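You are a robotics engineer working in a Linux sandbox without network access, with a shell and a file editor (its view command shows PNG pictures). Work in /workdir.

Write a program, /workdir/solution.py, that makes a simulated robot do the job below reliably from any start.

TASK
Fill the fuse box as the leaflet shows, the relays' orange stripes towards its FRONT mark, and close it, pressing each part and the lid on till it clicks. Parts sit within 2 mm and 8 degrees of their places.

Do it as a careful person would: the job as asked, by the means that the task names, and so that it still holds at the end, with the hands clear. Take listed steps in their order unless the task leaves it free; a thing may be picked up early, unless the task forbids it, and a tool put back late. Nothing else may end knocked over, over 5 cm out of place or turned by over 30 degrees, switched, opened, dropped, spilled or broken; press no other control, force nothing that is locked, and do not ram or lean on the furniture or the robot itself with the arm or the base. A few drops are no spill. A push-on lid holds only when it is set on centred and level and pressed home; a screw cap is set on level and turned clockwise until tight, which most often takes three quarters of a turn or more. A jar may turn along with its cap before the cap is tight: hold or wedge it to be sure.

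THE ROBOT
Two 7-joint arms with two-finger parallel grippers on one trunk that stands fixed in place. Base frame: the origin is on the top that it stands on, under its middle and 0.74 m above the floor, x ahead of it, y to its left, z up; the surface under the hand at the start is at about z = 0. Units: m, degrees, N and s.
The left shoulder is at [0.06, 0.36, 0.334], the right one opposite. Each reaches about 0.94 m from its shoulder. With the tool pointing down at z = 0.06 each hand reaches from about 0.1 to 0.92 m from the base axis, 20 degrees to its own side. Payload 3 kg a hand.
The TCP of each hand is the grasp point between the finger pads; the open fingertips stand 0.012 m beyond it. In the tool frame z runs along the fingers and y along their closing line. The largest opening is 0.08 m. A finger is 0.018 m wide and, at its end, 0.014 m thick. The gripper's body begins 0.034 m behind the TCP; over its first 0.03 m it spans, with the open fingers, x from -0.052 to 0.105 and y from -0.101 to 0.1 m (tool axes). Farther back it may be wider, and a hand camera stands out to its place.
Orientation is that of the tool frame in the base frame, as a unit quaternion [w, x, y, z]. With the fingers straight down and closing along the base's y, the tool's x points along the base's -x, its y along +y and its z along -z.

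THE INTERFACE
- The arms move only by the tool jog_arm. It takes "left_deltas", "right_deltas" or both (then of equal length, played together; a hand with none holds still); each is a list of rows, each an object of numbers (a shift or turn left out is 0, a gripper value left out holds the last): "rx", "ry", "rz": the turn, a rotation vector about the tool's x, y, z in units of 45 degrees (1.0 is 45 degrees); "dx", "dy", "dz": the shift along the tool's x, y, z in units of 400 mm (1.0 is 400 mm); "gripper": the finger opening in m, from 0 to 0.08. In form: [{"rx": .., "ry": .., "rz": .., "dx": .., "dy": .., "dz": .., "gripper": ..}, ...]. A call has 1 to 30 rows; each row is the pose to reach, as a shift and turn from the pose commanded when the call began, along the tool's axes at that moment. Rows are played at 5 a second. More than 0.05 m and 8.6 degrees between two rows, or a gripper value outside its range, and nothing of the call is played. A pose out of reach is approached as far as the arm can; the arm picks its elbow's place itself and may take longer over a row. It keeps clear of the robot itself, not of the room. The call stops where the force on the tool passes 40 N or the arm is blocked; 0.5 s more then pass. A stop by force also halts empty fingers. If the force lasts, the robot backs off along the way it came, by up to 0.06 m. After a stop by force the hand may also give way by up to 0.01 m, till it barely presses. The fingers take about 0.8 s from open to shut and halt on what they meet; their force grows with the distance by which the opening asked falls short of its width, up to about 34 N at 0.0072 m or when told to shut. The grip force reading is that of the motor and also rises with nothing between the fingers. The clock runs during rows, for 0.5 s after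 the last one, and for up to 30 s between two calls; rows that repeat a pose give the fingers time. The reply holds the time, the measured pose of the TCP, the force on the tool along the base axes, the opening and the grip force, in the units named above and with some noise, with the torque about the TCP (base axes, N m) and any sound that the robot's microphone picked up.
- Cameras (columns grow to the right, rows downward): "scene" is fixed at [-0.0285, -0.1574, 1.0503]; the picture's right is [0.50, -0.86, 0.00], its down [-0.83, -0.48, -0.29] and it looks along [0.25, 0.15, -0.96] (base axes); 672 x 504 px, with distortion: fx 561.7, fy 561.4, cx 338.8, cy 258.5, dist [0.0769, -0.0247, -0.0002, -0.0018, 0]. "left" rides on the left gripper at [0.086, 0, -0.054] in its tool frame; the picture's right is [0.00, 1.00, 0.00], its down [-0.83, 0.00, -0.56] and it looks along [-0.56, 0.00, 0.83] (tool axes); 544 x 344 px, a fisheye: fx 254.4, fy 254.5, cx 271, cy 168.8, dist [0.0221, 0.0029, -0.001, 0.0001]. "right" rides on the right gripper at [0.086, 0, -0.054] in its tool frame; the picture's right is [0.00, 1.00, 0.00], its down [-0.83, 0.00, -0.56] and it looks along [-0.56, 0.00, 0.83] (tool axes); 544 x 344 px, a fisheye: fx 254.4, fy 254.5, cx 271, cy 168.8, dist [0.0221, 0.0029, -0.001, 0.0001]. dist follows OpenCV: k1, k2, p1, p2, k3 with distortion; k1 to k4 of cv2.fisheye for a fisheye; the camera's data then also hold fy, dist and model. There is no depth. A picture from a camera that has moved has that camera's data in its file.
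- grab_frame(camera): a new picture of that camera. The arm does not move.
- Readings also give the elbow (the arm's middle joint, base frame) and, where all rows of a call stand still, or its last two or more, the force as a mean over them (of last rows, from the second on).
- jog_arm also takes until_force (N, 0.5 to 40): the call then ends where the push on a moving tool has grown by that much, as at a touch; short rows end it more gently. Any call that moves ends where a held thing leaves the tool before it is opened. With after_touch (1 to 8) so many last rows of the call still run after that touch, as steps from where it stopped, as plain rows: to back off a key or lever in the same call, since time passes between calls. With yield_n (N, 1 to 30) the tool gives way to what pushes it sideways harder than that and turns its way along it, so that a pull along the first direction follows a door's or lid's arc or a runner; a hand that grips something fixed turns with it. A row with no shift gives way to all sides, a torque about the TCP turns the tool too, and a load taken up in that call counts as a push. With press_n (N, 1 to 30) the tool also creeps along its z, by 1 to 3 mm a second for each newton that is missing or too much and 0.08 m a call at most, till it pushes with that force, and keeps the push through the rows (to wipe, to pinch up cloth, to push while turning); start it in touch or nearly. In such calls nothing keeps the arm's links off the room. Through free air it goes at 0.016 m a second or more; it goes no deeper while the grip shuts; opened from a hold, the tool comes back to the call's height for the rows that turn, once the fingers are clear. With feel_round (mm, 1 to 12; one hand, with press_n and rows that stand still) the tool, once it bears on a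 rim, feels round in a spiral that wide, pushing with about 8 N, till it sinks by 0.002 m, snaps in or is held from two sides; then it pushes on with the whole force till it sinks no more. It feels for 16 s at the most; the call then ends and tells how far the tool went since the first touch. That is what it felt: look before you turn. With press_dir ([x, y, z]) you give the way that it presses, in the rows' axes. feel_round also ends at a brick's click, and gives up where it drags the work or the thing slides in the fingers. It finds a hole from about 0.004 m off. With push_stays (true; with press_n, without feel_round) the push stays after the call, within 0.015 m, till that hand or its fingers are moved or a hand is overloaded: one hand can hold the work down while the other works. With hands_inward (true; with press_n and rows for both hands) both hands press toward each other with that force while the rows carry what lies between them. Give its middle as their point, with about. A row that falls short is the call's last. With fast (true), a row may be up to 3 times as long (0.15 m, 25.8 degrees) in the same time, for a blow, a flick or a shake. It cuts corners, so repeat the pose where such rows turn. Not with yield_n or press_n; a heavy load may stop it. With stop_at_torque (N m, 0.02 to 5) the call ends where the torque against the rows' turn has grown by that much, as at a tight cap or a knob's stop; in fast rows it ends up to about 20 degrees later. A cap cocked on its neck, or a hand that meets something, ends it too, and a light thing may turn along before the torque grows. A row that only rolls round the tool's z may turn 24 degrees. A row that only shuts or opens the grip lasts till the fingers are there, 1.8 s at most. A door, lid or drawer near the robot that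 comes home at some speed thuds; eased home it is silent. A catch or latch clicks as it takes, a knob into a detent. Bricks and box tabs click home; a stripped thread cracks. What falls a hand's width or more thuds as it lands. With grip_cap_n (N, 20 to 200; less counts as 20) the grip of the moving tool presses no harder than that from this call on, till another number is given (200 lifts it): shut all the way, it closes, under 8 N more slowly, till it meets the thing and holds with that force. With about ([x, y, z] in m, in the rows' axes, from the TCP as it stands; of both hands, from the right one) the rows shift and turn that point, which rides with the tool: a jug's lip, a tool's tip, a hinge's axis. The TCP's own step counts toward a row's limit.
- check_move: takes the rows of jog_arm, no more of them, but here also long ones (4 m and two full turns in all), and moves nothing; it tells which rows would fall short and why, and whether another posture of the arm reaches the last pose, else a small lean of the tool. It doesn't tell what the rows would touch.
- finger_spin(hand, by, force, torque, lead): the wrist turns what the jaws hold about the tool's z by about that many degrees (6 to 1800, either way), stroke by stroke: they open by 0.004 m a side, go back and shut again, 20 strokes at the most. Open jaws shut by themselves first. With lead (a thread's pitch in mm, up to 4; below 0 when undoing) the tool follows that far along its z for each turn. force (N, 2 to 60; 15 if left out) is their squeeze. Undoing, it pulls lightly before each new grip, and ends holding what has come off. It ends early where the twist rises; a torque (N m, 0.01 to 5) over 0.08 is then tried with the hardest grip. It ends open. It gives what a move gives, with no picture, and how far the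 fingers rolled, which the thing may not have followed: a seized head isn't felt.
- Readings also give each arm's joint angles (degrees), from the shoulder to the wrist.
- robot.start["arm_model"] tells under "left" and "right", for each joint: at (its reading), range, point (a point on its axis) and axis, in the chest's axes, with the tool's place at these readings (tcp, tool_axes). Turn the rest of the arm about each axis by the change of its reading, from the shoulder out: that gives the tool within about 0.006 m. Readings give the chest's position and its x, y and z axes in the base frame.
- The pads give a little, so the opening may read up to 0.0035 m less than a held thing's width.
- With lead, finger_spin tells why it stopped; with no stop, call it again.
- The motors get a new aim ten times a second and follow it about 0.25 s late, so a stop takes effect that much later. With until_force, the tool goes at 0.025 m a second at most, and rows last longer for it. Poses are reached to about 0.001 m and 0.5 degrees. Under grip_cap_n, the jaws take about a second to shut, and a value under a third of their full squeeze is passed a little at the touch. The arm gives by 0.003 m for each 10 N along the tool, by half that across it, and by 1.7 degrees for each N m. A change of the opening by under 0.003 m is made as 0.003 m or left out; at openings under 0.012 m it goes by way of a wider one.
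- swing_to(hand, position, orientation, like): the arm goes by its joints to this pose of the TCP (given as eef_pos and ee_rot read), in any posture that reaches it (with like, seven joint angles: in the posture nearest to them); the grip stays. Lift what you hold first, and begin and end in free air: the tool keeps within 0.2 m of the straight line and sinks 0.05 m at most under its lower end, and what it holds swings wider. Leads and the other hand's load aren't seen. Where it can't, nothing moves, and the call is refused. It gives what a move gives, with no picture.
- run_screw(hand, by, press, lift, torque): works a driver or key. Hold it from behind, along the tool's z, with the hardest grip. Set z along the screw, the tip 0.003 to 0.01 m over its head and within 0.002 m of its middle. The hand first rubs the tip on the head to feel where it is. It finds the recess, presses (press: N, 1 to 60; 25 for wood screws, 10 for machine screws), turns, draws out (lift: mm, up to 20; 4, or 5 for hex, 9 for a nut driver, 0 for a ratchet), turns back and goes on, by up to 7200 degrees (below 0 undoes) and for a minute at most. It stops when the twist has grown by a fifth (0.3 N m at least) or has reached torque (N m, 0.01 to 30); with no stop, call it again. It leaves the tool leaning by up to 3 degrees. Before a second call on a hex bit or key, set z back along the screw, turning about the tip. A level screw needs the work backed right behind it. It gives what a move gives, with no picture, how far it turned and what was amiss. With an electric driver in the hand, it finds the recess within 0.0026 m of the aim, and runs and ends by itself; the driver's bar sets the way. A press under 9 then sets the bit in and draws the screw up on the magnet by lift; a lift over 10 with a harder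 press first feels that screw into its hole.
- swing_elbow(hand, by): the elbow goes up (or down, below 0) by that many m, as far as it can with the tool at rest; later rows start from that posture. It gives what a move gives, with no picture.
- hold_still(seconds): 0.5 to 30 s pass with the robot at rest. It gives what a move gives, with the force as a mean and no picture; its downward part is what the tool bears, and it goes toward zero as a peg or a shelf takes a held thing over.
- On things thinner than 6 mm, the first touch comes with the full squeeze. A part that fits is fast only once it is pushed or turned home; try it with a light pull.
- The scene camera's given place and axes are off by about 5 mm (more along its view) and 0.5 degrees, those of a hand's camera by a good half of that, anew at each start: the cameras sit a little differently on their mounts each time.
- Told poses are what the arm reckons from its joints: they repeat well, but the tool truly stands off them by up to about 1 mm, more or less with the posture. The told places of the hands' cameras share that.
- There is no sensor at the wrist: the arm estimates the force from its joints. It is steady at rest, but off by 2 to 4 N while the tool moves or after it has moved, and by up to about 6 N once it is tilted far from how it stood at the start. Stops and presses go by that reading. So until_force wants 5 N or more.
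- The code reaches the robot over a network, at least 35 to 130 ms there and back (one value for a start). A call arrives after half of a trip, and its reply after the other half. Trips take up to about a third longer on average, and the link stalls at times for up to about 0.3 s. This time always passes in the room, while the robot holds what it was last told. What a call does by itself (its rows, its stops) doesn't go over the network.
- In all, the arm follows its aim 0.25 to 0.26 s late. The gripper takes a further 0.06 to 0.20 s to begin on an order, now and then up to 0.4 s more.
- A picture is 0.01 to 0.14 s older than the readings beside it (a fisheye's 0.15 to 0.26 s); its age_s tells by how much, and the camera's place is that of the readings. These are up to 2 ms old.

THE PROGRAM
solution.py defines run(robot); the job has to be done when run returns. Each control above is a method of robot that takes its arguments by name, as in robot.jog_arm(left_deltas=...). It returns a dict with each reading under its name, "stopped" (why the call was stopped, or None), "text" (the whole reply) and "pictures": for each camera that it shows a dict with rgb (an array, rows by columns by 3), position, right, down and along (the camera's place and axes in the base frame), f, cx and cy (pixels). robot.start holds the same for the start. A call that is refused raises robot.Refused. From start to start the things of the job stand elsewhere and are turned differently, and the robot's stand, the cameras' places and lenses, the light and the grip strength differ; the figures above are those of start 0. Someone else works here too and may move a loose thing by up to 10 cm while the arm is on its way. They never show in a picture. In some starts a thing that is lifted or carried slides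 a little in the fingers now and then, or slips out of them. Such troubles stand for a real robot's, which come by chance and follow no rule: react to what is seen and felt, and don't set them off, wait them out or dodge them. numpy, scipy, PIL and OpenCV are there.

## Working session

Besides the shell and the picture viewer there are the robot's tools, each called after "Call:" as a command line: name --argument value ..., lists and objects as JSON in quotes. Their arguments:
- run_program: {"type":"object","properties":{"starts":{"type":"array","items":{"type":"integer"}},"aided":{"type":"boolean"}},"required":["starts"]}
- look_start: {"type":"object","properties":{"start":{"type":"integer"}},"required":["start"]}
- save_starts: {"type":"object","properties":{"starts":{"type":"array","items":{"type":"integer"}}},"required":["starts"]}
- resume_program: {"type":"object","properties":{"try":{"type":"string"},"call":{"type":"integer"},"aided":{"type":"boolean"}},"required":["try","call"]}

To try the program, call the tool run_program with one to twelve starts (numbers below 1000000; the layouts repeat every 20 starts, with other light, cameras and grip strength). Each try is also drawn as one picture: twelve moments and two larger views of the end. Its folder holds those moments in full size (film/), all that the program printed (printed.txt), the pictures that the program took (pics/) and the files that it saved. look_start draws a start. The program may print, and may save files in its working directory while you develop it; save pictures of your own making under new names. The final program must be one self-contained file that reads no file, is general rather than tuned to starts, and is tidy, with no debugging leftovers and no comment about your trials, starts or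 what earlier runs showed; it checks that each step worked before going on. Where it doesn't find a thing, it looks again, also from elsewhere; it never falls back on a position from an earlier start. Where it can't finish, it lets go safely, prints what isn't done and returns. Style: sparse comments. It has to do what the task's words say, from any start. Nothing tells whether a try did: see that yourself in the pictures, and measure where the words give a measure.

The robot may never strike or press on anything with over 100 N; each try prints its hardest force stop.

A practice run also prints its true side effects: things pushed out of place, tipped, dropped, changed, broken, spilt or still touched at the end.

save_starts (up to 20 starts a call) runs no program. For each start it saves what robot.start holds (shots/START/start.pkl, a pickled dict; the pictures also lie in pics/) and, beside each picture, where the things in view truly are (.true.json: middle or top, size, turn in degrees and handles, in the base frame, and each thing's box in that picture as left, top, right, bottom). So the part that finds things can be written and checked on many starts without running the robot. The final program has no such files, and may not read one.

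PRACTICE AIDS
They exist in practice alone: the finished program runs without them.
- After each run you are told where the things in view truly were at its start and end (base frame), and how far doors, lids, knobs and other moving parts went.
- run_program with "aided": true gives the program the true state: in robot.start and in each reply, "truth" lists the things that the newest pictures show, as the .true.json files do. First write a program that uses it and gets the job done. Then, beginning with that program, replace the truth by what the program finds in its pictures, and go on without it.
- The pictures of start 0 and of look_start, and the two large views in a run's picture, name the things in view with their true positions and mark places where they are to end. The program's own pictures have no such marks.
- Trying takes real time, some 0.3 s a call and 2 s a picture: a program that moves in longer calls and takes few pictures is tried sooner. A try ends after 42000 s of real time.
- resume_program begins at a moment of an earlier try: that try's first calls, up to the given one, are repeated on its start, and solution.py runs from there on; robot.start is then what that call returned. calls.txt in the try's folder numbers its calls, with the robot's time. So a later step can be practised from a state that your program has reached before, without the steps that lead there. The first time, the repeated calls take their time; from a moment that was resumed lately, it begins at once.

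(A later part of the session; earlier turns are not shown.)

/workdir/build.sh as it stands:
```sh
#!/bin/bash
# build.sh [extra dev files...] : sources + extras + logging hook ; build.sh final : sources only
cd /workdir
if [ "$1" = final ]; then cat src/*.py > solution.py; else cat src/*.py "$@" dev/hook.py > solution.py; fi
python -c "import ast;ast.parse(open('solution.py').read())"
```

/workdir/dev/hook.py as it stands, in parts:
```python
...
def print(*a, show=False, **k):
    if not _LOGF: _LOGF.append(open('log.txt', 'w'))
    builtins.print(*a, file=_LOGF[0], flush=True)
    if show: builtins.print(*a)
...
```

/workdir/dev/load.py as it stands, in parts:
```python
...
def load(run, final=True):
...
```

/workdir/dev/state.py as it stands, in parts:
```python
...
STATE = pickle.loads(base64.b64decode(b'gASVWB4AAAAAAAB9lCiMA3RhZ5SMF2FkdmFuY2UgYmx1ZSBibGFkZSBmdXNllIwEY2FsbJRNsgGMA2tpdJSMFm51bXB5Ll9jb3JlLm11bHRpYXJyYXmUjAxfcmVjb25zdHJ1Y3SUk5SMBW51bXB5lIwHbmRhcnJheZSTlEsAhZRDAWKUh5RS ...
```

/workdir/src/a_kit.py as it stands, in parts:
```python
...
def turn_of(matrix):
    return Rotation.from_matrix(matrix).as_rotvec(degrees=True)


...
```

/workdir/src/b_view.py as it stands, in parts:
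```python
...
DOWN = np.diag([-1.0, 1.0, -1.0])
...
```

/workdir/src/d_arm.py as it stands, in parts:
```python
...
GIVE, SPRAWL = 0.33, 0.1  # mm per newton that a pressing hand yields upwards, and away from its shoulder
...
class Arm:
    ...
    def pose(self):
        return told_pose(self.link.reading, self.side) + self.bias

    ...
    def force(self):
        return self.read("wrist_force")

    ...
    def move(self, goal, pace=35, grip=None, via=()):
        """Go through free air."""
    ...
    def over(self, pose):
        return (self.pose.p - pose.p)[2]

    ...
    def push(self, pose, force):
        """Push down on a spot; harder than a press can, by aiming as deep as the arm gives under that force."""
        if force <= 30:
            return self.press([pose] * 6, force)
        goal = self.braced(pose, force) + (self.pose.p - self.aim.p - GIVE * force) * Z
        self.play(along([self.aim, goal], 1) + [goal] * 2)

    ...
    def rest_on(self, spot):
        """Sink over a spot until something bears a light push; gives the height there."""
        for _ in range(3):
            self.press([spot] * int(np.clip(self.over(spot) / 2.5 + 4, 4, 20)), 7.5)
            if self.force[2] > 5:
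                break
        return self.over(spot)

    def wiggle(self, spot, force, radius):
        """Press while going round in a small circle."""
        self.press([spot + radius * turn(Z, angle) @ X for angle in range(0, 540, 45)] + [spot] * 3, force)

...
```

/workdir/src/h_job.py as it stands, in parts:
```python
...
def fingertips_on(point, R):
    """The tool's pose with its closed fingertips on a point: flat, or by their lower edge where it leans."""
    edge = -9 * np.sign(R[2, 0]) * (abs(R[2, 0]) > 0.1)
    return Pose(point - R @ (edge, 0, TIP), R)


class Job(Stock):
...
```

Call:
run_program --starts '[390,332,331,321]' --aided true

```text
start 390: the program ran to its end; ended at 1511 s after 858 calls; force stops 2, the hardest at 40 N; side effects: none; picture: runs/034_start390/film.png
truly, at the start (base frame, m): black cube relay middle [0.347, 0.325, 0.031], turned -90.0 degrees; grey cube relay middle [0.417, 0.325, 0.031], turned -90.0 degrees; black cube relay middle [0.277, 0.325, 0.031], turned -90.0 degrees; blue micro relay middle [0.417, 0.258, 0.031], turned -90.0 degrees; white micro relay middle [0.277, 0.258, 0.031], turned -90.0 degrees; blue micro relay middle [0.347, 0.258, 0.031], turned -90.0 degrees; green cartridge fuse middle [0.482, -0.092, 0.023], turned -90.0 degrees; pink cartridge fuse middle [0.414, -0.052, 0.018], turned -69.0 degrees; yellow cartridge fuse middle [0.482, -0.138, 0.023], turned -90.0 degrees; blue cartridge fuse middle [0.432, -0.16, 0.023], turned -90.0 degrees; red cartridge fuse middle [0.432, -0.115, 0.023], turned -90.0 degrees; red blade fuse middle [0.352, -0.098, 0.023], turned -90.0 degrees; blue blade fuse middle [0.277, -0.134, 0.023], turned -90.0 degrees; orange blade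 fuse middle [0.352, -0.17, 0.023], turned -90.0 degrees; yellow blade fuse middle [0.277, -0.062, 0.023], turned -90.0 degrees; red blade fuse middle [0.277, -0.17, 0.023], turned -90.0 degrees
truly, at the end (base frame, m): black cube relay middle [0.348, 0.09, 0.045], turned -90.0 degrees; grey cube relay middle [0.348, 0.134, 0.045], turned -90.0 degrees; black cube relay middle [0.348, 0.178, 0.045], turned -90.0 degrees; blue micro relay middle [0.348, -0.002, 0.045], turned -90.0 degrees; blue micro relay middle [0.348, 0.054, 0.045], turned -90.0 degrees; green cartridge fuse middle [0.307, 0.179, 0.052], turned -90.0 degrees; pink cartridge fuse middle [0.307, 0.135, 0.052], turned 90.0 degrees; yellow cartridge fuse middle [0.307, 0.092, 0.052], turned -90.0 degrees; blue cartridge fuse middle [0.307, 0.049, 0.052], turned -90.0 degrees; red blade fuse middle [0.269, 0.187, 0.049], turned -90.0 degrees; blue blade fuse middle [0.27, -0.002, 0.049], turned -90.0 degrees; orange blade fuse middle [0.27, 0.133, 0.049], turned -90.0 degrees; yellow blade fuse middle [0.27, 0.106, 0.049], turned -90.0 degrees; red blade fuse middle [0.27, 0.079, 0.049], turned -90.0 degrees; green blade fuse middle [0.27, 0.052, 0.049], turned -90.0 degrees; brown blade fuse middle [0.269, 0.025, 0.049], turned -90.0 degrees
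SETBACK the right hand was stopped on its way
SETBACK the blue blade fuse did not click home
SETBACK the orange blade fuse did not click home
SETBACK the yellow blade fuse did not click home
LID [] [307.03  91.07  -0.  ]
real 1922 cpu 77 views 108

start 332: the program ran to its end; ended at 1757 s after 984 calls; force stops 4, the hardest at 40 N; side effects: none; picture: runs/034_start332/film.png
truly, at the start (base frame, m): black cube relay middle [0.347, 0.225, 0.031], turned -90.0 degrees; grey cube relay middle [0.417, 0.225, 0.031], turned -90.0 degrees; black cube relay middle [0.277, 0.225, 0.031], turned -90.0 degrees; blue micro relay middle [0.417, 0.158, 0.031], turned -90.0 degrees; white micro relay middle [0.277, 0.158, 0.031], turned -90.0 degrees; blue micro relay middle [0.347, 0.158, 0.031], turned -90.0 degrees; green cartridge fuse middle [0.482, -0.192, 0.023], turned -90.0 degrees; pink cartridge fuse middle [0.432, -0.17, 0.023], turned -90.0 degrees; yellow cartridge fuse middle [0.482, -0.238, 0.023], turned -90.0 degrees; blue cartridge fuse middle [0.432, -0.26, 0.023], turned -90.0 degrees; red cartridge fuse middle [0.432, -0.215, 0.023], turned -90.0 degrees; red blade fuse middle [0.352, -0.198, 0.023], turned -90.0 degrees; blue blade fuse middle [0.291, -0.216, 0.015], turned 180.0 degrees; orange blade fuse middle [0.352, -0.27, 0.023], turned -90.0 degrees; yellow blade fuse middle [0.303, -0.161, 0.015], turned 160.0 degrees; red blade fuse middle [0.277, -0.27, 0.023], turned -90.0 degrees
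truly, at the end (base frame, m): black cube relay middle [0.347, 0.073, 0.045], turned -90.0 degrees; grey cube relay middle [0.346, 0.029, 0.045], turned -91.0 degrees; black cube relay middle [0.346, -0.015, 0.045], turned -90.0 degrees; white micro relay middle [0.346, -0.079, 0.045], turned -90.0 degrees; blue micro relay middle [0.346, -0.051, 0.045], turned -90.0 degrees; green cartridge fuse middle [0.306, 0.074, 0.052], turned -90.0 degrees; pink cartridge fuse middle [0.305, 0.031, 0.052], turned -90.0 degrees; yellow cartridge fuse middle [0.305, -0.012, 0.052], turned -90.0 degrees; red blade fuse middle [0.268, 0.082, 0.049], turned -90.0 degrees; orange blade fuse middle [0.268, 0.028, 0.049], turned -90.0 degrees; yellow blade fuse middle [0.268, 0.001, 0.049], turned 90.0 degrees; red blade fuse middle [0.267, -0.026, 0.049], turned -90.0 degrees; green blade fuse middle [0.267, -0.053, 0.049], turned -90.0 degrees; brown blade fuse middle [0.267, -0.08, 0.049], turned -90.0 degrees; blue blade fuse middle [0.268, 0.055, 0.049], turned 90.0 degrees; clear fuse box lid middle [0.304, -0.012, 0.064], turned -90.0 degrees
SETBACK the fingers did not close on the yellow blade fuse
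SETBACK the yellow blade fuse did not click home
SETBACK the yellow blade fuse did not click home
SETBACK the fingers did not close on the blue blade fuse
LID [] [304.2  -11.27  -0.  ]
real 2169 cpu 148 views 124

start 331: the program ran to its end; ended at 1345 s after 787 calls; force stops 5, the hardest at 50 N; side effects: none; picture: runs/034_start331/film.png
truly, at the start (base frame, m): black cube relay middle [0.347, 0.225, 0.031], turned -90.0 degrees; grey cube relay middle [0.417, 0.225, 0.031], turned -90.0 degrees; black cube relay middle [0.277, 0.225, 0.031], turned -90.0 degrees; blue micro relay middle [0.417, 0.158, 0.031], turned -90.0 degrees; white micro relay middle [0.277, 0.158, 0.031], turned -90.0 degrees; blue micro relay middle [0.347, 0.158, 0.031], turned -90.0 degrees; green cartridge fuse middle [0.482, -0.192, 0.023], turned -90.0 degrees; pink cartridge fuse middle [0.432, -0.17, 0.023], turned -90.0 degrees; yellow cartridge fuse middle [0.482, -0.238, 0.023], turned -90.0 degrees; blue cartridge fuse middle [0.437, -0.279, 0.018], turned 91.0 degrees; red cartridge fuse middle [0.432, -0.215, 0.023], turned -90.0 degrees; red blade fuse middle [0.352, -0.198, 0.023], turned -90.0 degrees; blue blade fuse middle [0.277, -0.234, 0.023], turned -90.0 degrees; orange blade fuse middle [0.352, -0.27, 0.023], turned -90.0 degrees; yellow blade fuse middle [0.277, -0.162, 0.023], turned -90.0 degrees; red blade fuse middle [0.277, -0.27, 0.023], turned -90.0 degrees
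truly, at the end (base frame, m): black cube relay middle [0.348, -0.013, 0.045], turned -90.0 degrees; grey cube relay middle [0.348, 0.031, 0.045], turned -90.0 degrees; black cube relay middle [0.348, 0.075, 0.045], turned -90.0 degrees; white micro relay middle [0.348, -0.077, 0.045], turned -90.0 degrees; blue micro relay middle [0.348, -0.049, 0.045], turned -90.0 degrees; green cartridge fuse middle [0.307, 0.075, 0.052], turned -90.0 degrees; pink cartridge fuse middle [0.307, 0.032, 0.052], turned -90.0 degrees; yellow cartridge fuse middle [0.307, -0.011, 0.052], turned -90.0 degrees; red blade fuse middle [0.269, 0.083, 0.049], turned -90.0 degrees; orange blade fuse middle [0.269, 0.029, 0.049], turned -90.0 degrees; yellow blade fuse middle [0.269, 0.002, 0.049], turned -90.0 degrees; red blade fuse middle [0.269, -0.025, 0.049], turned -90.0 degrees; green blade fuse middle [0.269, -0.052, 0.049], turned -90.0 degrees; brown blade fuse middle [0.269, -0.079, 0.049], turned -90.0 degrees; blue blade fuse middle [0.269, 0.056, 0.049], turned -90.0 degrees; clear fuse box lid middle [0.306, -0.011, 0.064], turned -90.0 degrees
SETBACK the red blade fuse did not click home
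LID [] [306.87 -10.96  -0.  ]
real 1805 cpu 90 views 95

start 321: the program ran to its end; ended at 1784 s after 976 calls; force stops 1, the hardest at 49 N; side effects: none; picture: runs/034_start321/film.png
truly, at the start (base frame, m): black cube relay middle [0.297, 0.225, 0.031], turned -90.0 degrees; grey cube relay middle [0.367, 0.225, 0.031], turned -90.0 degrees; black cube relay middle [0.227, 0.225, 0.031], turned -90.0 degrees; blue micro relay middle [0.388, 0.186, 0.02], turned -52.0 degrees; white micro relay middle [0.227, 0.158, 0.031], turned -90.0 degrees; blue micro relay middle [0.297, 0.158, 0.031], turned -90.0 degrees; green cartridge fuse middle [0.432, -0.192, 0.023], turned -90.0 degrees; pink cartridge fuse middle [0.382, -0.17, 0.023], turned -90.0 degrees; yellow cartridge fuse middle [0.432, -0.238, 0.023], turned -90.0 degrees; blue cartridge fuse middle [0.382, -0.26, 0.023], turned -90.0 degrees; red cartridge fuse middle [0.382, -0.215, 0.023], turned -90.0 degrees; red blade fuse middle [0.302, -0.198, 0.023], turned -90.0 degrees; blue blade fuse middle [0.227, -0.234, 0.023], turned -90.0 degrees; orange blade fuse middle [0.302, -0.27, 0.023], turned -90.0 degrees; yellow blade fuse middle [0.255, -0.162, 0.015], turned -148.0 degrees; red blade fuse middle [0.227, -0.27, 0.023], turned -90.0 degrees
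truly, at the end (base frame, m): black cube relay middle [0.298, -0.012, 0.045], turned -90.0 degrees; grey cube relay middle [0.298, 0.032, 0.045], turned -90.0 degrees; black cube relay middle [0.298, 0.076, 0.045], turned -90.0 degrees; blue micro relay middle [0.297, -0.104, 0.045], turned -90.0 degrees; white micro relay middle [0.298, -0.076, 0.045], turned -90.0 degrees; blue micro relay middle [0.298, -0.048, 0.045], turned -90.0 degrees; green cartridge fuse middle [0.257, 0.077, 0.052], turned -90.0 degrees; pink cartridge fuse middle [0.257, 0.033, 0.052], turned -90.0 degrees; yellow cartridge fuse middle [0.257, -0.01, 0.052], turned -90.0 degrees; blue cartridge fuse middle [0.257, -0.053, 0.052], turned -90.0 degrees; red cartridge fuse middle [0.256, -0.096, 0.052], turned -90.0 degrees; red blade fuse middle [0.219, 0.085, 0.049], turned -90.0 degrees; blue blade fuse middle [0.218, -0.104, 0.049], turned -90.0 degrees; orange blade fuse middle [0.219, 0.031, 0.049], turned -90.0 degrees; yellow blade fuse middle [0.219, 0.004, 0.049], turned 90.0 degrees; red blade fuse middle [0.218, -0.023, 0.049], turned -90.0 degrees
SETBACK no free way for the left hand
SETBACK the fingers did not close on the green blade fuse
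LID [] [255.71 -10.2    0.  ]
real 2148 cpu 266 views 120
```

```bash
cd /workdir && for r in 034_start390 034_start332 034_start331 034_start321; do echo == $r; grep -E "^RESULT" runs/$r/log.txt | sed -E 's/RESULT //; s/ (blade|cartridge|cube|micro) (fuse|relay)/ \1/; s/ HOME//' | awk '{ if (NF>6 || /FAILED/ || /lid/) print }'; done; grep -n -B6 "was stopped on its way" runs/034_start390/log.txt | cut -c1-260;  grep -n -B8 "no free way" runs/034_start321/log.txt | cut -c1-220
```

```text
== 034_start390
red blade right f3.6 t2.4 t2.2 t0.3* e0.3
blue blade right f3.4 t2.7 t2.5 t2.3 t2.3 t2.2 e2.2 FAILED
orange blade right f3.5 t1.8 t2.3 t2.3 t2.3 t2.2 e2.2 FAILED
orange blade right f2.4 t2.1 t0.3* e0.3
yellow blade right f5.6 t2.6 t2.3 t2.5 t2.4 t2.2 e2.2 FAILED
yellow blade right f2.7 t2.4 t2.3 t0.2* e0.2
blue blade left f3.6 t2.5 t2.1 t-0.1* e-0.1
black lid right f0.6 t0.5* e0.5
== 034_start332
blue blade right f3.6 t1.8 t0.3* e0.3
orange blade left f5.8 t3.5 t0.2* e0.2
yellow blade left f6.1 t5.7 t5.7 t5.7 t5.7 t5.4 e5.4 FAILED
yellow blade left f5.9 t5.5 t5.2 t5.2 t5.1 t5.3 e5.3 FAILED
green blade left f5.7 t2.3 t2.0 t0.0* e0.0
brown blade left f5.4 t2.0 t2.0 t0.3* e0.3
black lid left f1.5 t0.3* e0.3
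== 034_start331
red blade left f6.2 t5.5 t2.3 t2.1 t0.6* e0.6
red blade left f4.0 t3.1 t2.5 t2.5 t2.4 t2.1 e2.1 FAILED
red blade right f2.3 t1.9 t0.2* e0.2
brown blade left f5.8 t2.6 t2.5 t0.7* e0.7
blue blade left f5.7 t3.1 t2.7 t2.6 t2.5 t0.3* e0.3
black lid left f0.7 t0.6* e0.6
== 034_start321
orange blade left f3.4 t2.6 t0.1* e0.1
blue blade left f5.6 t2.2 t0.1* e0.1
black lid right f1.4 t0.3* e0.3
82-  102 198s r jog11 p[276.9 324.2  51.9] r[-0.1  0.  -0.1] F[2 1 2] w35.7 J[ 86  53 -18  83  19  47  62]  
83-  103 199s r jog2 p[276.9 324.2  52.1] r[-0.1  0.  -0.1] F[2 1 2] w27.2 J[ 86  53 -18  83  19  47  62]  
84-held [-0.82  0.    3.81] [0. 0. 0.]
85-  104 201s r jog9 p[276.7 324.3  64.1] r[-0.1  0.  -0.1] F[ 0 -1 -1] w27.2 J[ 86  52 -18  83  19  48  63]  
86-CHECK 2 insert call 104
87-  105 203s r jog6 p[276.3 323.8 103. ] r[ 0.   0.  -0.1] F[ 0 -1 -2] w27.2 J[ 87  47 -18  84  17  51  63] stopped in row 5 (left hand): the arm was blocked (arm near the other arm); the commanded pose is now the meas 
88:SETBACK the right hand was stopped on its way
737-  603 1089s r jog4 p[441.2 231.8  39.5] r[  -0.8   -0.  -145.3] F[1 1 0] w26.9 J[  53   50    5   87   -5   43 -155]  
738-  604 1092s r jog11 p[440.7 231.7  24.7] r[  -0.6   -0.  -145.2] F[1 2 1] w26.9 J[  54   52    4   86   -4   42 -156]  
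739-  605 1093s r jog2 p[440.7 231.7  24.7] r[  -0.6   -0.  -145.2] F[1 2 0] w17.9 J[  54   52    4   86   -4   42 -156]  
740-held [-16.27   0.    10.82] [-69.6   69.6  -69.07]
741-  606 1096s r jog9 p[441.2 231.8  35.5] r[  -0.6   -0.  -145.2] F[2 1 0] w17.9 J[  54   51    4   87   -4   43 -155]  
742-CHECK 35 hand_over call 606
743-  607 1097s r jog6 p[441.1 231.7  87.5] r[  -0.6   -0.  -145.2] F[1 1 1] w17.9 J[  53   45    5   88   -4   47 -155]  
744-  609 1104s r jog27 p[438.3 -88.7 333. ] r[71.3 12.1 54.4] F[ 2  3 -1] w17.9 J[ 23   4 -11 125  57  97 -68]  
745:SETBACK no free way for the left hand
```

```bash
cd /workdir && grep -n " l jog" runs/034_start390/log.txt | awk -F: '$1<87' | tail -3 | cut -c1-150; n=$(grep -n "RESULT blue blade fuse right f3.4" runs/034_start390/log.txt | cut -d: -f1); sed -n "$((n-24)),$((n+32))p" runs/034_start390/log.txt | cut -c1-150 | sed -E 's/J\[.*//'
```

```text
54:  73 125s l jog14 p[513.3  54.1 230.2] r[   2.6    1.5 -115.6] F[-3  2 -1] w79.6 J[ 32   7   3 125  -4  48 -78]  
55:  74 128s l jog14 p[572.1 224.5 340.2] r[  2.1   1.1 -51.2] F[-1  0 -1] w79.6 J[ 22  -3  -6 121  -3  63 -34]  
56:  75 131s l jog12 p[619.  359.5 429.3] r[ 0.3  0.  -0.1] F[1 0 0] w79.6 J[ 13  -1 -13 105   0  76   0]  
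  506 875s r jog2 p[267.4 157.   84.1] r[-0.1  0.1 -0.2] F[ 0  0 -2] w3.9 
  507 view 70
insert blue blade fuse right labels 23 [ 0.54  0.24 -0.21] [ 1.69  0.62 -0.21] [-0.   -0.01  0.02]
slide 0.9
  508 877s r jog2 p[267.9 157.9  79.2] r[-0.1  0.1 -0.2] F[ 0  0 -1] w3.9 
  509 879s r jog9 p[268.5 158.5  70.8] r[ 0.   0.  -0.2] F[ 0 -2  8] w3.9 
offer (0, 0) 5.7
  510 881s r jog6 p[268.3 159.   70.5] r[ 0.2 -0.3 -0.1] F[-2 -3 20] w3.9 
pressed 5.4 False
  511 885s r jog15 p[268.3 158.9  70.3] r[ 0.2 -0.2 -0.2] F[ 0 -2 13] w3.9 
  512 886s r jog4 p[268.1 158.9  68.6] r[ 0.2 -0.1 -0.2] F[-1 -4 21] w3.9 
  513 888s r jog7 p[267.4 158.2  83.9] r[ 0.  -0.1 -0.2] F[ 0  1 -2] w12.9 
  514 890s r jog2 p[267.4 158.2  83.9] r[ 0.  -0.1 -0.2] F[ 0  1 -2] w0.0 
  515 891s r jog2 p[269.2 159.   83.9] r[ 0.  -0.1 -0.2] F[ 1 -1  0] w0.0 
  516 893s r jog9 p[269.5 159.7  73.6] r[ 0.2 -0.2 -0.2] F[-2  0  7] w0.0 
  517 895s r jog6 p[269.4 159.6  72.9] r[ 0.5 -0.3 -0.1] F[-2 -5 28] w0.0 
  518 898s r jog15 p[269.4 159.5  72.8] r[ 0.3 -0.3 -0.1] F[-1 -5 20] w0.0 
  519 900s r jog6 p[269.4 159.5  72.7] r[ 0.5 -0.5  0. ] F[-2 -4 29] w0.0 
  520 904s r jog15 p[269.3 159.3  72.6] r[ 0.5 -0.3 -0.2] F[-2 -3 20] w0.0 
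  521 906s r jog6 p[269.3 159.2  72.5] r[ 0.6 -0.5 -0.1] F[-3 -2 28] w0.0 
  522 909s r jog15 p[269.2 159.3  72.6] r[ 0.3 -0.5 -0.2] F[-2 -4 21] w0.0 
  523 911s r jog8 p[269.2 159.2  72.5] r[ 0.6 -0.6 -0.1] F[-3 -3 30] w0.0 
  524 915s r jog15 p[269.2 159.5  72.5] r[ 0.3 -0.6 -0.2] F[-2 -4 20] w0.0 
  525 917s r jog8 p[269.2 159.4  72.4] r[ 0.7 -0.7 -0.1] F[-2 -4 32] w0.0 
RESULT blue blade fuse right f3.4 t2.7 t2.5 t2.3 t2.3 t2.2 e2.2 FAILED
  526 918s r jog2 p[269.4 158.5  82.7] r[ 0.  -0.1 -0.2] F[ 1  0 -1] w0.0 
  527 919s r jog2 p[269.3 158.5  86.2] r[ 0.  -0.1 -0.2] F[ 1 -1 -2] w0.0 
SETBACK the blue blade fuse did not click home
  528 921s r jog5 p[269.1 158.3 116.2] r[ 0.  -0.1 -0.2] F[ 0  0 -2] w0.0 
  530 923s r jog8 p[326.   90.  179.7] r[-0.1 -0.1 -0.1] F[-1  0  0] w80.1 
  531 view 71
box 19 [0.09 0.5  0.06] [1.78 1.12 0.06]
board [(271, array([ 0.84,  0.95, -0.03])), (277, array([ 0.82,  0.93, -0.03]))]
CHECK 32 search blue blade fuse call 531
  533 932s r jog30 p[286.  140.2 135.8] r[  -0.2   -0.2 -164.4] F[ 0  1 -1] w80.1 
  534 935s r jog13 p[271.  159.3 119.4] r[ -0.1  -0.  -90.2] F[0 0 0] w80.1 
  535 view 72
  536 938s r swi0 p[271.1 159.3 119.5] r[ -0.3  -0.  -90.3] F[ 0  0 -2] w80.1 
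  538 944s r jog30 p[270.9 159.5 119.6] r[ 0.2  0.4 74. ] F[0 0 0] w80.1 
  539 948s r jog13 p[270.8 159.3 119.4] r[ 0.1  0.2 -0.5] F[ 1 -1 -1] w80.1 
  540 view 73
  541 949s r swi0 p[270.7 159.4 119.4] r[ 0.1  0.2 -0.3] F[0 0 0] w80.1 
  543 953s r jog17 p[270.9 158.9 119. ] r[ 0.1  0.3 89.7] F[ 0 -1 -1] w80.1 
  544 view 74
  546 958s r jog17 p[270.8 159.  119.3] r[  0.5   0.2 179.9] F[ 0  0 -1] w80.1 
  547 view 75
measure blue blade fuse  q0.91 rough [-0.6 -0.3  0.4] [-0.1  0.1 -8.4] fine [-0.7 -0.1 -0.4] [-1.2  0.1 -1.2]
  549 967s r jog30 p[270.2 158.3  88.1] r[ 0.2  0.2 -0.1] F[ 0  1 -1] w0.0 
  550 968s r jog2 p[270.2 158.3  88.1] r[0.2 0.2 0. ] F[ 0  0 -1] w0.0 
  551 969s r jog2 p[270.2 158.3  88.1] r[0.2 0.2 0. ] F[ 0  0 -1] w0.0 
  552 972s r jog11 p[269.9 159.1  72.4] r[0.3 0.1 0. ] F[-2  0  9] w0.0 
  553 973s r jog6 p[269.9 159.3  70.4] r[0.8 0.  0.1] F[-3 -5 30] w0.0 
RESULT blue blade fuse right f2.2 t0.2* e0.2 HOME
  554 975s r jog2 p[269.7 157.9  79.9] r[0.1 0.2 0. ] F[ 0  0 -2] w0.0 
  555 976s r jog2 p[269.9 158.7  84.6] r[-0.2 -0.1 -0.5] F[-2  2 -2] w0.0 
CHECK 33 advance orange blade fuse call 555
PLAN orange blade fuse fit right 1.1
```

```bash
cd /workdir && cat dev/resume.py dev/exp5.py; grep -n "CHECK 3[0-9]" runs/034_start390/log.txt; n=$(grep -n "RESULT yellow blade fuse left f6.1" runs/034_start332/log.txt | cut -d: -f1); sed -n "$((n-50)),$((n+120))p" runs/034_start332/log.txt | grep -v "^  [0-9]" | cut -c1-170
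```

```text
# resume.py RUN INDEX : writes dev/state.py
import pickle, sys, base64
L = pickle.load(open('/workdir/runs/%s/log.pkl' % sys.argv[1], 'rb'))
S = L['states'][int(sys.argv[2])]
import numpy as np
S['looks'] = (L['looks'] / (np.abs(L['looks']).max((1, 2), keepdims=True) + 1e-12)).astype(np.float16)
open('/workdir/dev/state.py', 'w').write('\n\nimport pickle, base64\nSTATE = pickle.loads(base64.b64decode(%r))\n' % base64.b64encode(pickle.dumps(S)))
print(S['tag'], 'call', S['call'])


def run(robot):
    job = Job(robot); R, L = job.arms; arm = L; arm.aim = start = arm.pose
    def pull(moves, force=8):
        poses = [Pose(start.p * (1, 1, 0) + arm.aim.p * Z, start.R).nudged(m) for m in moves]
        job.link.call("jog_arm", left_deltas=arm.rows(poses), press_n=force, press_dir=(Z @ arm.aim.R).tolist())
        arm.aim = poses[-1] + (arm.pose.p - poses[-1].p + GIVE * force) * Z
        out.append('%s:%.1f/%d/%.2f' % (tag, arm.over(start), arm.force[2], arm.read('wrist_torque')[2]))
        return arm.over(start) > 9
    out = []; e = np.eye(6); wave = np.array([1, 0, -1, 0] * 3 + [0])[:, None]; slow = np.sin(np.arange(25) * np.pi / 6)[:, None]
    for tag, moves in (('still', 0 * wave * e[5]), ('z4', 4 * wave * e[5]), ('z8', 8 * wave * e[5]), ('y3', 3 * wave * e[4]), ('x3', 3 * wave * e[3]),
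                       ('z15', 15 * slow * e[5]), ('z15', 15 * slow * e[5]), ('y8', 8 * slow * e[4]), ('x8', 8 * slow * e[3])):
        if pull(moves): break
    print(*out, show=True)
    job.load = None; arm.grip(13); arm.move(arm.aim + 30 * Z); job.check_box()
585:CHECK 30 advance blue blade fuse call 490
601:CHECK 31 insert call 502
637:CHECK 32 search blue blade fuse call 531
659:CHECK 33 advance orange blade fuse call 555
676:CHECK 34 insert call 568
710:CHECK 35 search orange blade fuse call 595
732:CHECK 36 advance yellow blade fuse call 619
749:CHECK 37 insert call 632
785:CHECK 38 search yellow blade fuse call 661
813:CHECK 39 advance red blade fuse call 693
measure yellow blade fuse  q0.68 rough [-0.4 -0.8  1.7] [ 2.6  1.8 -8.2] fine [-1.8 -1.1  1.4] [-0.5  1.8 -4.6]
held [ 0.21 -0.    7.38] [  -0.39   -0.   -180.  ]
CHECK 37 regrip call 615
regrip touch -0.2
held [-0.39 -0.    7.  ] [  0.18   0.   180.  ]
measure yellow blade fuse flat q0.49 rough [ 1.  -0.1  0. ] [-0.  -0.  -3.8] fine [1.  0.1 0. ] [-0.  -0.  -1.8]
held [-1.37  0.    6.99] [  0.18  -0.   180.  ]
CHECK 38 insert call 624
insert yellow blade fuse left labels 22 [-0.57  0.22  0.02] [0.34 0.48 0.02] [-0.05 -0.09  0.03]
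slide -0.2
offer (0, 0) 7.1
pressed 6.6 False
RESULT yellow blade fuse left f6.1 t5.7 t5.7 t5.7 t5.7 t5.4 e5.4 FAILED
SETBACK the yellow blade fuse did not click home
box 18 [ 0.57 -0.59 -0.18] [ 0.91 -0.11 -0.18]
board [(282, array([ 0.18, -0.18, -0.03])), (282, array([ 0.14, -0.18, -0.03]))]
CHECK 39 search yellow blade fuse call 652
measure yellow blade fuse  q0.83 rough [ 2.2 -0.3 -2.9] [ 1.3 -0.1  6. ] fine [ 2.7  0.  -2.2] [1.2 4.1 0.6]
CHECK 40 advance yellow blade fuse call 669
PLAN yellow blade fuse fit left 1.0
first 0.61
measure yellow blade fuse  q0.70 rough [-0.6 -0.7 -1.3] [ 3.8 -0.3 -6.3] fine [-0.3  0.  -0.1] [ 1.8 -1.1 -1.8]
held [-0.48 -0.    8.51] [  0.48   0.   180.  ]
CHECK 41 insert call 683
insert yellow blade fuse left labels 22 [-0.72  0.51  0.01] [0.05 0.58 0.01] [-0.04 -0.12 -0.02]
slide 2.1
offer (0, 0) 3.4
pressed 3.3 False
RESULT yellow blade fuse left f5.9 t5.5 t5.2 t5.2 t5.1 t5.3 e5.3 FAILED
SETBACK the yellow blade fuse did not click home
box 19 [ 0.51 -1.29 -0.12] [ 0.56 -0.71 -0.12]
board [(286, array([ 0.23, -0.41, -0.03])), (288, array([ 0.22, -0.4 , -0.03]))]
CHECK 42 search yellow blade fuse call 712
measure yellow blade fuse  q0.83 rough [ 1.3 -0.1 -1.5] [-0.8  1.   5.3] fine [ 1.6 -0.1 -1.6] [-1.2  4.8  0.2]
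RESULT yellow blade fuse left f5.4 t0.3* e0.3 HOME
CHECK 43 advance red blade fuse call 739
PLAN red blade fuse fit left 1.0
first 0.37
measure red blade fuse flat q0.57 rough [-0.5  0.5 -0. ] [-0. -0. -1.] fine [-0.3  0.5 -0. ] [0.  0.  0.2]
held [-0.36 -0.    7.52] [  0.  -0. 180.]
CHECK 44 insert call 751
insert red blade fuse left labels 21 [-0.32  0.36 -0.21] [ 0.02  0.05 -0.21] [-0.04 -0.04  0.16]
```

```bash
cd /workdir && grep -B2 "RESULT yellow blade fuse left f6.1" runs/034_start332/log.txt | cut -c1-120; grep -B1 "RESULT .*FAILED" runs/034_start390/log.txt runs/034_start331/log.txt | cut -c1-110; python dev/resume.py 034_start390 31; cat > dev/exp6.py <<'E'


def run(robot):
    job = Job(robot); arm = min(job.arms, key=lambda a: a.pose.p[2]); part = job.load[1]; job.load = None
    arm.aim = arm.pose + -GIVE * arm.force[2] * Z
    top = fingertips_on((job.box @ part.place).p, Rotation.from_rotvec(turn_of(arm.pose.R @ DOWN.T) * Z, degrees=True).as_matrix() @ DOWN)
    out = [top.p - arm.pose.p]
    def note(tag): out.append('%s:%.1f/%d%s' % (tag, arm.over(top), arm.force[2], '*' * job.link.clicked)); return arm.over(top) < 0.9
    job.link.clicked = False
    def lift(shift=0 * X): arm.move(top + (arm.over(top) + 5) * Z + shift, 8); arm.rest_on(top + shift); note('lift')
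    for step in STEPS:
        if step[0] == 'lift': lift(np.array(step[1], float))
        if step[0] == 'wig': arm.wiggle(top, step[1], step[2]); note('w%s,%s' % step[1:])
        if step[0] == 'push':
            arm.push(top + np.array(step[2] if len(step) > 2 else (0, 0, 0), float), step[1])
            if note('p%s' % (step[1:],)): break
    print(*out, show=True)
STEPS = [('lift', (0, 0, 0)), ('push', 28), ('wig', 8, 1.5), ('push', 28), ('push', 28, (2, 0, 0)), ('push', 28, (-2, 0, 0)), ('push', 28, (0, 2, 0)), ('push', 28, (0, -2, 0))]
E
./build.sh dev/state.py dev/exp6.py
```

```text
  646 1137s l jog15 p[267.    3.7  76. ] r[ -0.2   0.5 179.7] F[ 0  2 20] w0.0 J[  47   11   11  154   -7   16 -115]  
  647 1140s l jog8 p[267.2   3.5  75.8] r[ -0.4   0.9 179.7] F[-1  1 35] w0.0 J[  47   11   11  154   -8   15 -115]  
RESULT yellow blade fuse left f6.1 t5.7 t5.7 t5.7 t5.7 t5.4 e5.4 FAILED
runs/034_start390/log.txt-  525 917s r jog8 p[269.2 159.4  72.4] r[ 0.7 -0.7 -0.1] F[-2 -4 32] w0.0 J[ 56  28 
runs/034_start390/log.txt:RESULT blue blade fuse right f3.4 t2.7 t2.5 t2.3 t2.3 t2.2 e2.2 FAILED
--
runs/034_start390/log.txt-  589 1038s r jog8 p[269.7 135.   72.4] r[ 0.7 -0.3 -0.1] F[-5 -5 31] w0.9 J[ 79  25
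runs/034_start390/log.txt:RESULT orange blade fuse right f3.5 t1.8 t2.3 t2.3 t2.3 t2.2 e2.2 FAILED
--
runs/034_start390/log.txt-  656 1167s r jog8 p[269.3 105.1  72.4] r[ 0.7 -0.6 -0.1] F[-3 -4 31] w0.0 J[ 66  21
runs/034_start390/log.txt:RESULT yellow blade fuse right f5.6 t2.6 t2.3 t2.5 t2.4 t2.2 e2.2 FAILED
--
runs/034_start331/log.txt-  566 947s l jog8 p[269.3 -25.9  72.3] r[   1.4   -1.3 -179.8] F[-4  5 32] w0.7 J[  
runs/034_start331/log.txt:RESULT red blade fuse left f4.0 t3.1 t2.5 t2.5 t2.4 t2.1 e2.1 FAILED
insert call 502
```

Call:
resume_program --try "runs/034_start390" --call 525 --aided true

```text
start 390: the program ran to its end; ended at 923 s after 4 calls; force stops 1, the hardest at 40 N; side effects: fb blade8 is still touched; picture: runs/035_start390/film.png
truly, at the start (base frame, m): black cube relay middle [0.347, 0.325, 0.031], turned -90.0 degrees; grey cube relay middle [0.417, 0.325, 0.031], turned -90.0 degrees; black cube relay middle [0.277, 0.325, 0.031], turned -90.0 degrees; blue micro relay middle [0.417, 0.258, 0.031], turned -90.0 degrees; white micro relay middle [0.277, 0.258, 0.031], turned -90.0 degrees; blue micro relay middle [0.347, 0.258, 0.031], turned -90.0 degrees; green cartridge fuse middle [0.482, -0.092, 0.023], turned -90.0 degrees; pink cartridge fuse middle [0.414, -0.052, 0.018], turned -69.0 degrees; yellow cartridge fuse middle [0.482, -0.138, 0.023], turned -90.0 degrees; blue cartridge fuse middle [0.432, -0.16, 0.023], turned -90.0 degrees; red cartridge fuse middle [0.432, -0.115, 0.023], turned -90.0 degrees; red blade fuse middle [0.352, -0.098, 0.023], turned -90.0 degrees; blue blade fuse middle [0.277, -0.134, 0.023], turned -90.0 degrees; orange blade fuse middle [0.352, -0.17, 0.023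], turned -90.0 degrees; yellow blade fuse middle [0.277, -0.062, 0.023], turned -90.0 degrees; red blade fuse middle [0.277, -0.17, 0.023], turned -90.0 degrees
truly, at the end (base frame, m): black cube relay middle [0.348, 0.09, 0.045], turned -90.0 degrees; grey cube relay middle [0.348, 0.134, 0.045], turned -90.0 degrees; black cube relay middle [0.348, 0.178, 0.045], turned -90.0 degrees; blue micro relay middle [0.348, -0.002, 0.045], turned -90.0 degrees; white micro relay middle [0.348, 0.026, 0.045], turned -90.0 degrees; blue micro relay middle [0.348, 0.054, 0.045], turned -90.0 degrees; green cartridge fuse middle [0.307, 0.178, 0.052], turned -90.0 degrees; pink cartridge fuse middle [0.307, 0.135, 0.052], turned 90.0 degrees; yellow cartridge fuse middle [0.307, 0.092, 0.052], turned -90.0 degrees; blue cartridge fuse middle [0.307, 0.048, 0.052], turned -90.0 degrees; red cartridge fuse middle [0.307, 0.005, 0.052], turned -90.0 degrees; red blade fuse middle [0.269, 0.186, 0.049], turned -90.0 degrees; blue blade fuse middle [0.278, -0.133, 0.023], turned -90.0 degrees; orange blade fuse middle [0.353, -0.169, 0.023], turned -90.0 degrees; yellow blade fuse middle [0.278, -0.061, 0.023], turned -90.0 degrees; red blade fuse middle [0.278, -0.169, 0.023], turned -90.0 degrees
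[-0.56 -1.6  -2.1 ] lift:0.5/7* p(28,):0.2/27*
real 16 cpu 0 views 0
```

```bash
cd /workdir && sed -i "s/^STEPS = .*/STEPS = [('wig', 7, 1.2), ('push', 28), ('wig', 7, 2), ('push', 28), ('lift', (0, 0, 0)), ('push', 28)]/" dev/exp6.py && ./build.sh dev/state.py dev/exp6.py
```

```text
(no output)
```

Call:
resume_program --try "runs/034_start390" --call 525 --aided true

```text
start 390: the program ran to its end; ended at 923 s after 2 calls; force stops 0; side effects: fb blade8 is still touched; picture: runs/036_start390/film.png
truly, at the start (base frame, m): black cube relay middle [0.347, 0.325, 0.031], turned -90.0 degrees; grey cube relay middle [0.417, 0.325, 0.031], turned -90.0 degrees; black cube relay middle [0.277, 0.325, 0.031], turned -90.0 degrees; blue micro relay middle [0.417, 0.258, 0.031], turned -90.0 degrees; white micro relay middle [0.277, 0.258, 0.031], turned -90.0 degrees; blue micro relay middle [0.347, 0.258, 0.031], turned -90.0 degrees; green cartridge fuse middle [0.482, -0.092, 0.023], turned -90.0 degrees; pink cartridge fuse middle [0.414, -0.052, 0.018], turned -69.0 degrees; yellow cartridge fuse middle [0.482, -0.138, 0.023], turned -90.0 degrees; blue cartridge fuse middle [0.432, -0.16, 0.023], turned -90.0 degrees; red cartridge fuse middle [0.432, -0.115, 0.023], turned -90.0 degrees; red blade fuse middle [0.352, -0.098, 0.023], turned -90.0 degrees; blue blade fuse middle [0.277, -0.134, 0.023], turned -90.0 degrees; orange blade fuse middle [0.352, -0.17, 0.023], turned -90.0 degrees; yellow blade fuse middle [0.277, -0.062, 0.023], turned -90.0 degrees; red blade fuse middle [0.277, -0.17, 0.023], turned -90.0 degrees
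truly, at the end (base frame, m): black cube relay middle [0.347, 0.089, 0.045], turned -90.0 degrees; grey cube relay middle [0.347, 0.133, 0.045], turned -90.0 degrees; black cube relay middle [0.347, 0.177, 0.045], turned -90.0 degrees; blue micro relay middle [0.348, -0.003, 0.045], turned -90.0 degrees; white micro relay middle [0.348, 0.025, 0.045], turned -90.0 degrees; blue micro relay middle [0.347, 0.053, 0.045], turned -90.0 degrees; green cartridge fuse middle [0.306, 0.177, 0.052], turned -90.0 degrees; pink cartridge fuse middle [0.306, 0.134, 0.052], turned 90.0 degrees; yellow cartridge fuse middle [0.306, 0.091, 0.052], turned -90.0 degrees; blue cartridge fuse middle [0.307, 0.048, 0.052], turned -90.0 degrees; red cartridge fuse middle [0.307, 0.004, 0.052], turned -90.0 degrees; red blade fuse middle [0.268, 0.185, 0.049], turned -90.0 degrees; blue blade fuse middle [0.278, -0.133, 0.023], turned -90.0 degrees; orange blade fuse middle [0.353, -0.169, 0.023], turned -90.0 degrees; yellow blade fuse middle [0.278, -0.061, 0.023], turned -90.0 degrees; green blade fuse middle [0.353, -0.061, 0.023], turned -90.0 degrees
[-0.56 -1.6  -2.1 ] w7,1.2:1.2/8* p(28,):0.1/27*
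real 22 cpu 0 views 0
```

```bash
cd /workdir && grep -E "^insert (orange|yellow) blade" runs/034_start390/log.txt | cut -c1-80; grep -E "^insert red blade|CHECK.*insert" runs/034_start331/log.txt | tail -9 | cut -c1-80; 
cat > dev/x.sh <<'E'
# x.sh RUN INDEX : stuck-state experiment
cd /workdir; python dev/resume.py $1 $2
d=$(sed -n "/^CHECK $2 /,\$p" runs/$1/log.txt | grep -m1 "^insert" | sed -E 's/[^[]*\[([^]]*)\].*/\1/' | awk '{print $1","$2","$3}')
echo "STATE['box'] = (STATE['box'][0] + ($d), STATE['box'][1])" > dev/delta.py; cat dev/delta.py
./build.sh dev/state.py dev/delta.py dev/exp6.py
E
bash dev/x.sh 034_start332 38
```

```text
insert orange blade fuse right labels 25 [ 0.03  0.15 -0.38] [ 1.    0.33 -0.38]
insert yellow blade fuse right labels 23 [ 0.16  0.09 -0.15] [ 1.31  0.27 -0.15]
CHECK 28 insert call 462
CHECK 30 insert call 489
CHECK 32 insert call 515
CHECK 34 insert call 545
insert red blade fuse left labels 21 [ 0.11 -0.21  0.04] [0.41 0.54 0.04] [ 0.02
CHECK 37 insert call 613
CHECK 42 insert call 693
CHECK 44 insert call 726
CHECK 46 insert call 763
insert call 624
STATE['box'] = (STATE['box'][0] + (-0.57,0.22,0.02), STATE['box'][1])
```

Call:
resume_program --try "runs/034_start332" --call 647 --aided true

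```text
start 332: the program ran to its end; ended at 1156 s after 8 calls; force stops 2, the hardest at 40 N; side effects: fb blade4 is still touched; picture: runs/037_start332/film.png
truly, at the start (base frame, m): black cube relay middle [0.347, 0.225, 0.031], turned -90.0 degrees; grey cube relay middle [0.417, 0.225, 0.031], turned -90.0 degrees; black cube relay middle [0.277, 0.225, 0.031], turned -90.0 degrees; blue micro relay middle [0.417, 0.158, 0.031], turned -90.0 degrees; white micro relay middle [0.277, 0.158, 0.031], turned -90.0 degrees; blue micro relay middle [0.347, 0.158, 0.031], turned -90.0 degrees; green cartridge fuse middle [0.482, -0.192, 0.023], turned -90.0 degrees; pink cartridge fuse middle [0.432, -0.17, 0.023], turned -90.0 degrees; yellow cartridge fuse middle [0.482, -0.238, 0.023], turned -90.0 degrees; blue cartridge fuse middle [0.432, -0.26, 0.023], turned -90.0 degrees; red cartridge fuse middle [0.432, -0.215, 0.023], turned -90.0 degrees; red blade fuse middle [0.352, -0.198, 0.023], turned -90.0 degrees; blue blade fuse middle [0.291, -0.216, 0.015], turned 180.0 degrees; orange blade fuse middle [0.352, -0.27, 0.023], turned -90.0 degrees; yellow blade fuse middle [0.303, -0.161, 0.015], turned 160.0 degrees; red blade fuse middle [0.277, -0.27, 0.023], turned -90.0 degrees
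truly, at the end (base frame, m): black cube relay middle [0.346, 0.076, 0.045], turned -90.0 degrees; grey cube relay middle [0.346, 0.032, 0.045], turned -91.0 degrees; black cube relay middle [0.346, -0.012, 0.045], turned -90.0 degrees; blue micro relay middle [0.345, -0.104, 0.045], turned -90.0 degrees; white micro relay middle [0.345, -0.076, 0.045], turned -90.0 degrees; blue micro relay middle [0.345, -0.048, 0.045], turned -90.0 degrees; green cartridge fuse middle [0.305, 0.077, 0.052], turned -91.0 degrees; pink cartridge fuse middle [0.305, 0.033, 0.052], turned -90.0 degrees; yellow cartridge fuse middle [0.305, -0.01, 0.052], turned -90.0 degrees; blue cartridge fuse middle [0.304, -0.053, 0.052], turned -91.0 degrees; red cartridge fuse middle [0.304, -0.096, 0.052], turned -90.0 degrees; red blade fuse middle [0.267, 0.085, 0.049], turned -90.0 degrees; blue blade fuse middle [0.29, -0.216, 0.015], turned 179.0 degrees; orange blade fuse middle [0.267, 0.031, 0.049], turned -90.0 degrees; yellow blade fuse middle [0.268, 0.004, 0.053], turned 89.0 degrees; red blade fuse middle [0.274, -0.27, 0.023], turned -90.0 degrees
[ 0.44  0.09 -5.48] w7,1.2:5.7/7 p(28,):5.3/31 w7,2:5.7/7 p(28,):5.4/26 lift:5.8/5 p(28,):5.4/28
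real 47 cpu 0 views 0
```

```bash
cd /workdir && sed -i "s/^STEPS = .*/STEPS = [('wig', 7, 3.5), ('push', 28), ('wig', 7, 5), ('push', 28), ('wig', 14, 5), ('push', 28), ('push', 20, (-3,0,0)), ('push', 20, (3,0,0)), ('push', 20, (0,3,0)), ('push', 20, (0,-3,0)), ('push', 28)]/" dev/exp6.py && ./build.sh dev/state.py dev/delta.py dev/exp6.py
```

```text
(no output)
```

Call:
resume_program --try "runs/034_start332" --call 647 --aided true

```text
start 332: the program ran to its end; ended at 1150 s after 4 calls; force stops 1, the hardest at 55 N; side effects: fb blade4 is still touched; picture: runs/038_start332/film.png
truly, at the start (base frame, m): black cube relay middle [0.347, 0.225, 0.031], turned -90.0 degrees; grey cube relay middle [0.417, 0.225, 0.031], turned -90.0 degrees; black cube relay middle [0.277, 0.225, 0.031], turned -90.0 degrees; blue micro relay middle [0.417, 0.158, 0.031], turned -90.0 degrees; white micro relay middle [0.277, 0.158, 0.031], turned -90.0 degrees; blue micro relay middle [0.347, 0.158, 0.031], turned -90.0 degrees; green cartridge fuse middle [0.482, -0.192, 0.023], turned -90.0 degrees; pink cartridge fuse middle [0.432, -0.17, 0.023], turned -90.0 degrees; yellow cartridge fuse middle [0.482, -0.238, 0.023], turned -90.0 degrees; blue cartridge fuse middle [0.432, -0.26, 0.023], turned -90.0 degrees; red cartridge fuse middle [0.432, -0.215, 0.023], turned -90.0 degrees; red blade fuse middle [0.352, -0.198, 0.023], turned -90.0 degrees; blue blade fuse middle [0.291, -0.216, 0.015], turned 180.0 degrees; orange blade fuse middle [0.352, -0.27, 0.023], turned -90.0 degrees; yellow blade fuse middle [0.303, -0.161, 0.015], turned 160.0 degrees; red blade fuse middle [0.277, -0.27, 0.023], turned -90.0 degrees
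truly, at the end (base frame, m): black cube relay middle [0.346, 0.075, 0.045], turned -90.0 degrees; grey cube relay middle [0.346, 0.031, 0.045], turned -91.0 degrees; black cube relay middle [0.345, -0.013, 0.045], turned -90.0 degrees; blue micro relay middle [0.345, -0.105, 0.045], turned -90.0 degrees; white micro relay middle [0.345, -0.077, 0.045], turned -90.0 degrees; blue micro relay middle [0.345, -0.049, 0.045], turned -90.0 degrees; green cartridge fuse middle [0.305, 0.076, 0.052], turned -90.0 degrees; pink cartridge fuse middle [0.305, 0.033, 0.052], turned -90.0 degrees; yellow cartridge fuse middle [0.304, -0.01, 0.052], turned -90.0 degrees; blue cartridge fuse middle [0.304, -0.054, 0.052], turned -91.0 degrees; red cartridge fuse middle [0.304, -0.097, 0.052], turned -90.0 degrees; red blade fuse middle [0.267, 0.084, 0.049], turned -90.0 degrees; blue blade fuse middle [0.29, -0.216, 0.015], turned 180.0 degrees; orange blade fuse middle [0.267, 0.03, 0.049], turned -90.0 degrees; yellow blade fuse middle [0.266, 0.003, 0.049], turned 90.0 degrees; red blade fuse middle [0.274, -0.27, 0.023], turned -90.0 degrees
[ 0.44  0.09 -5.48] w7,3.5:5.5/8 p(28,):2.2/0* w7,5:0.5/6* p(28,):0.1/26*
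real 38 cpu 0 views 0
```

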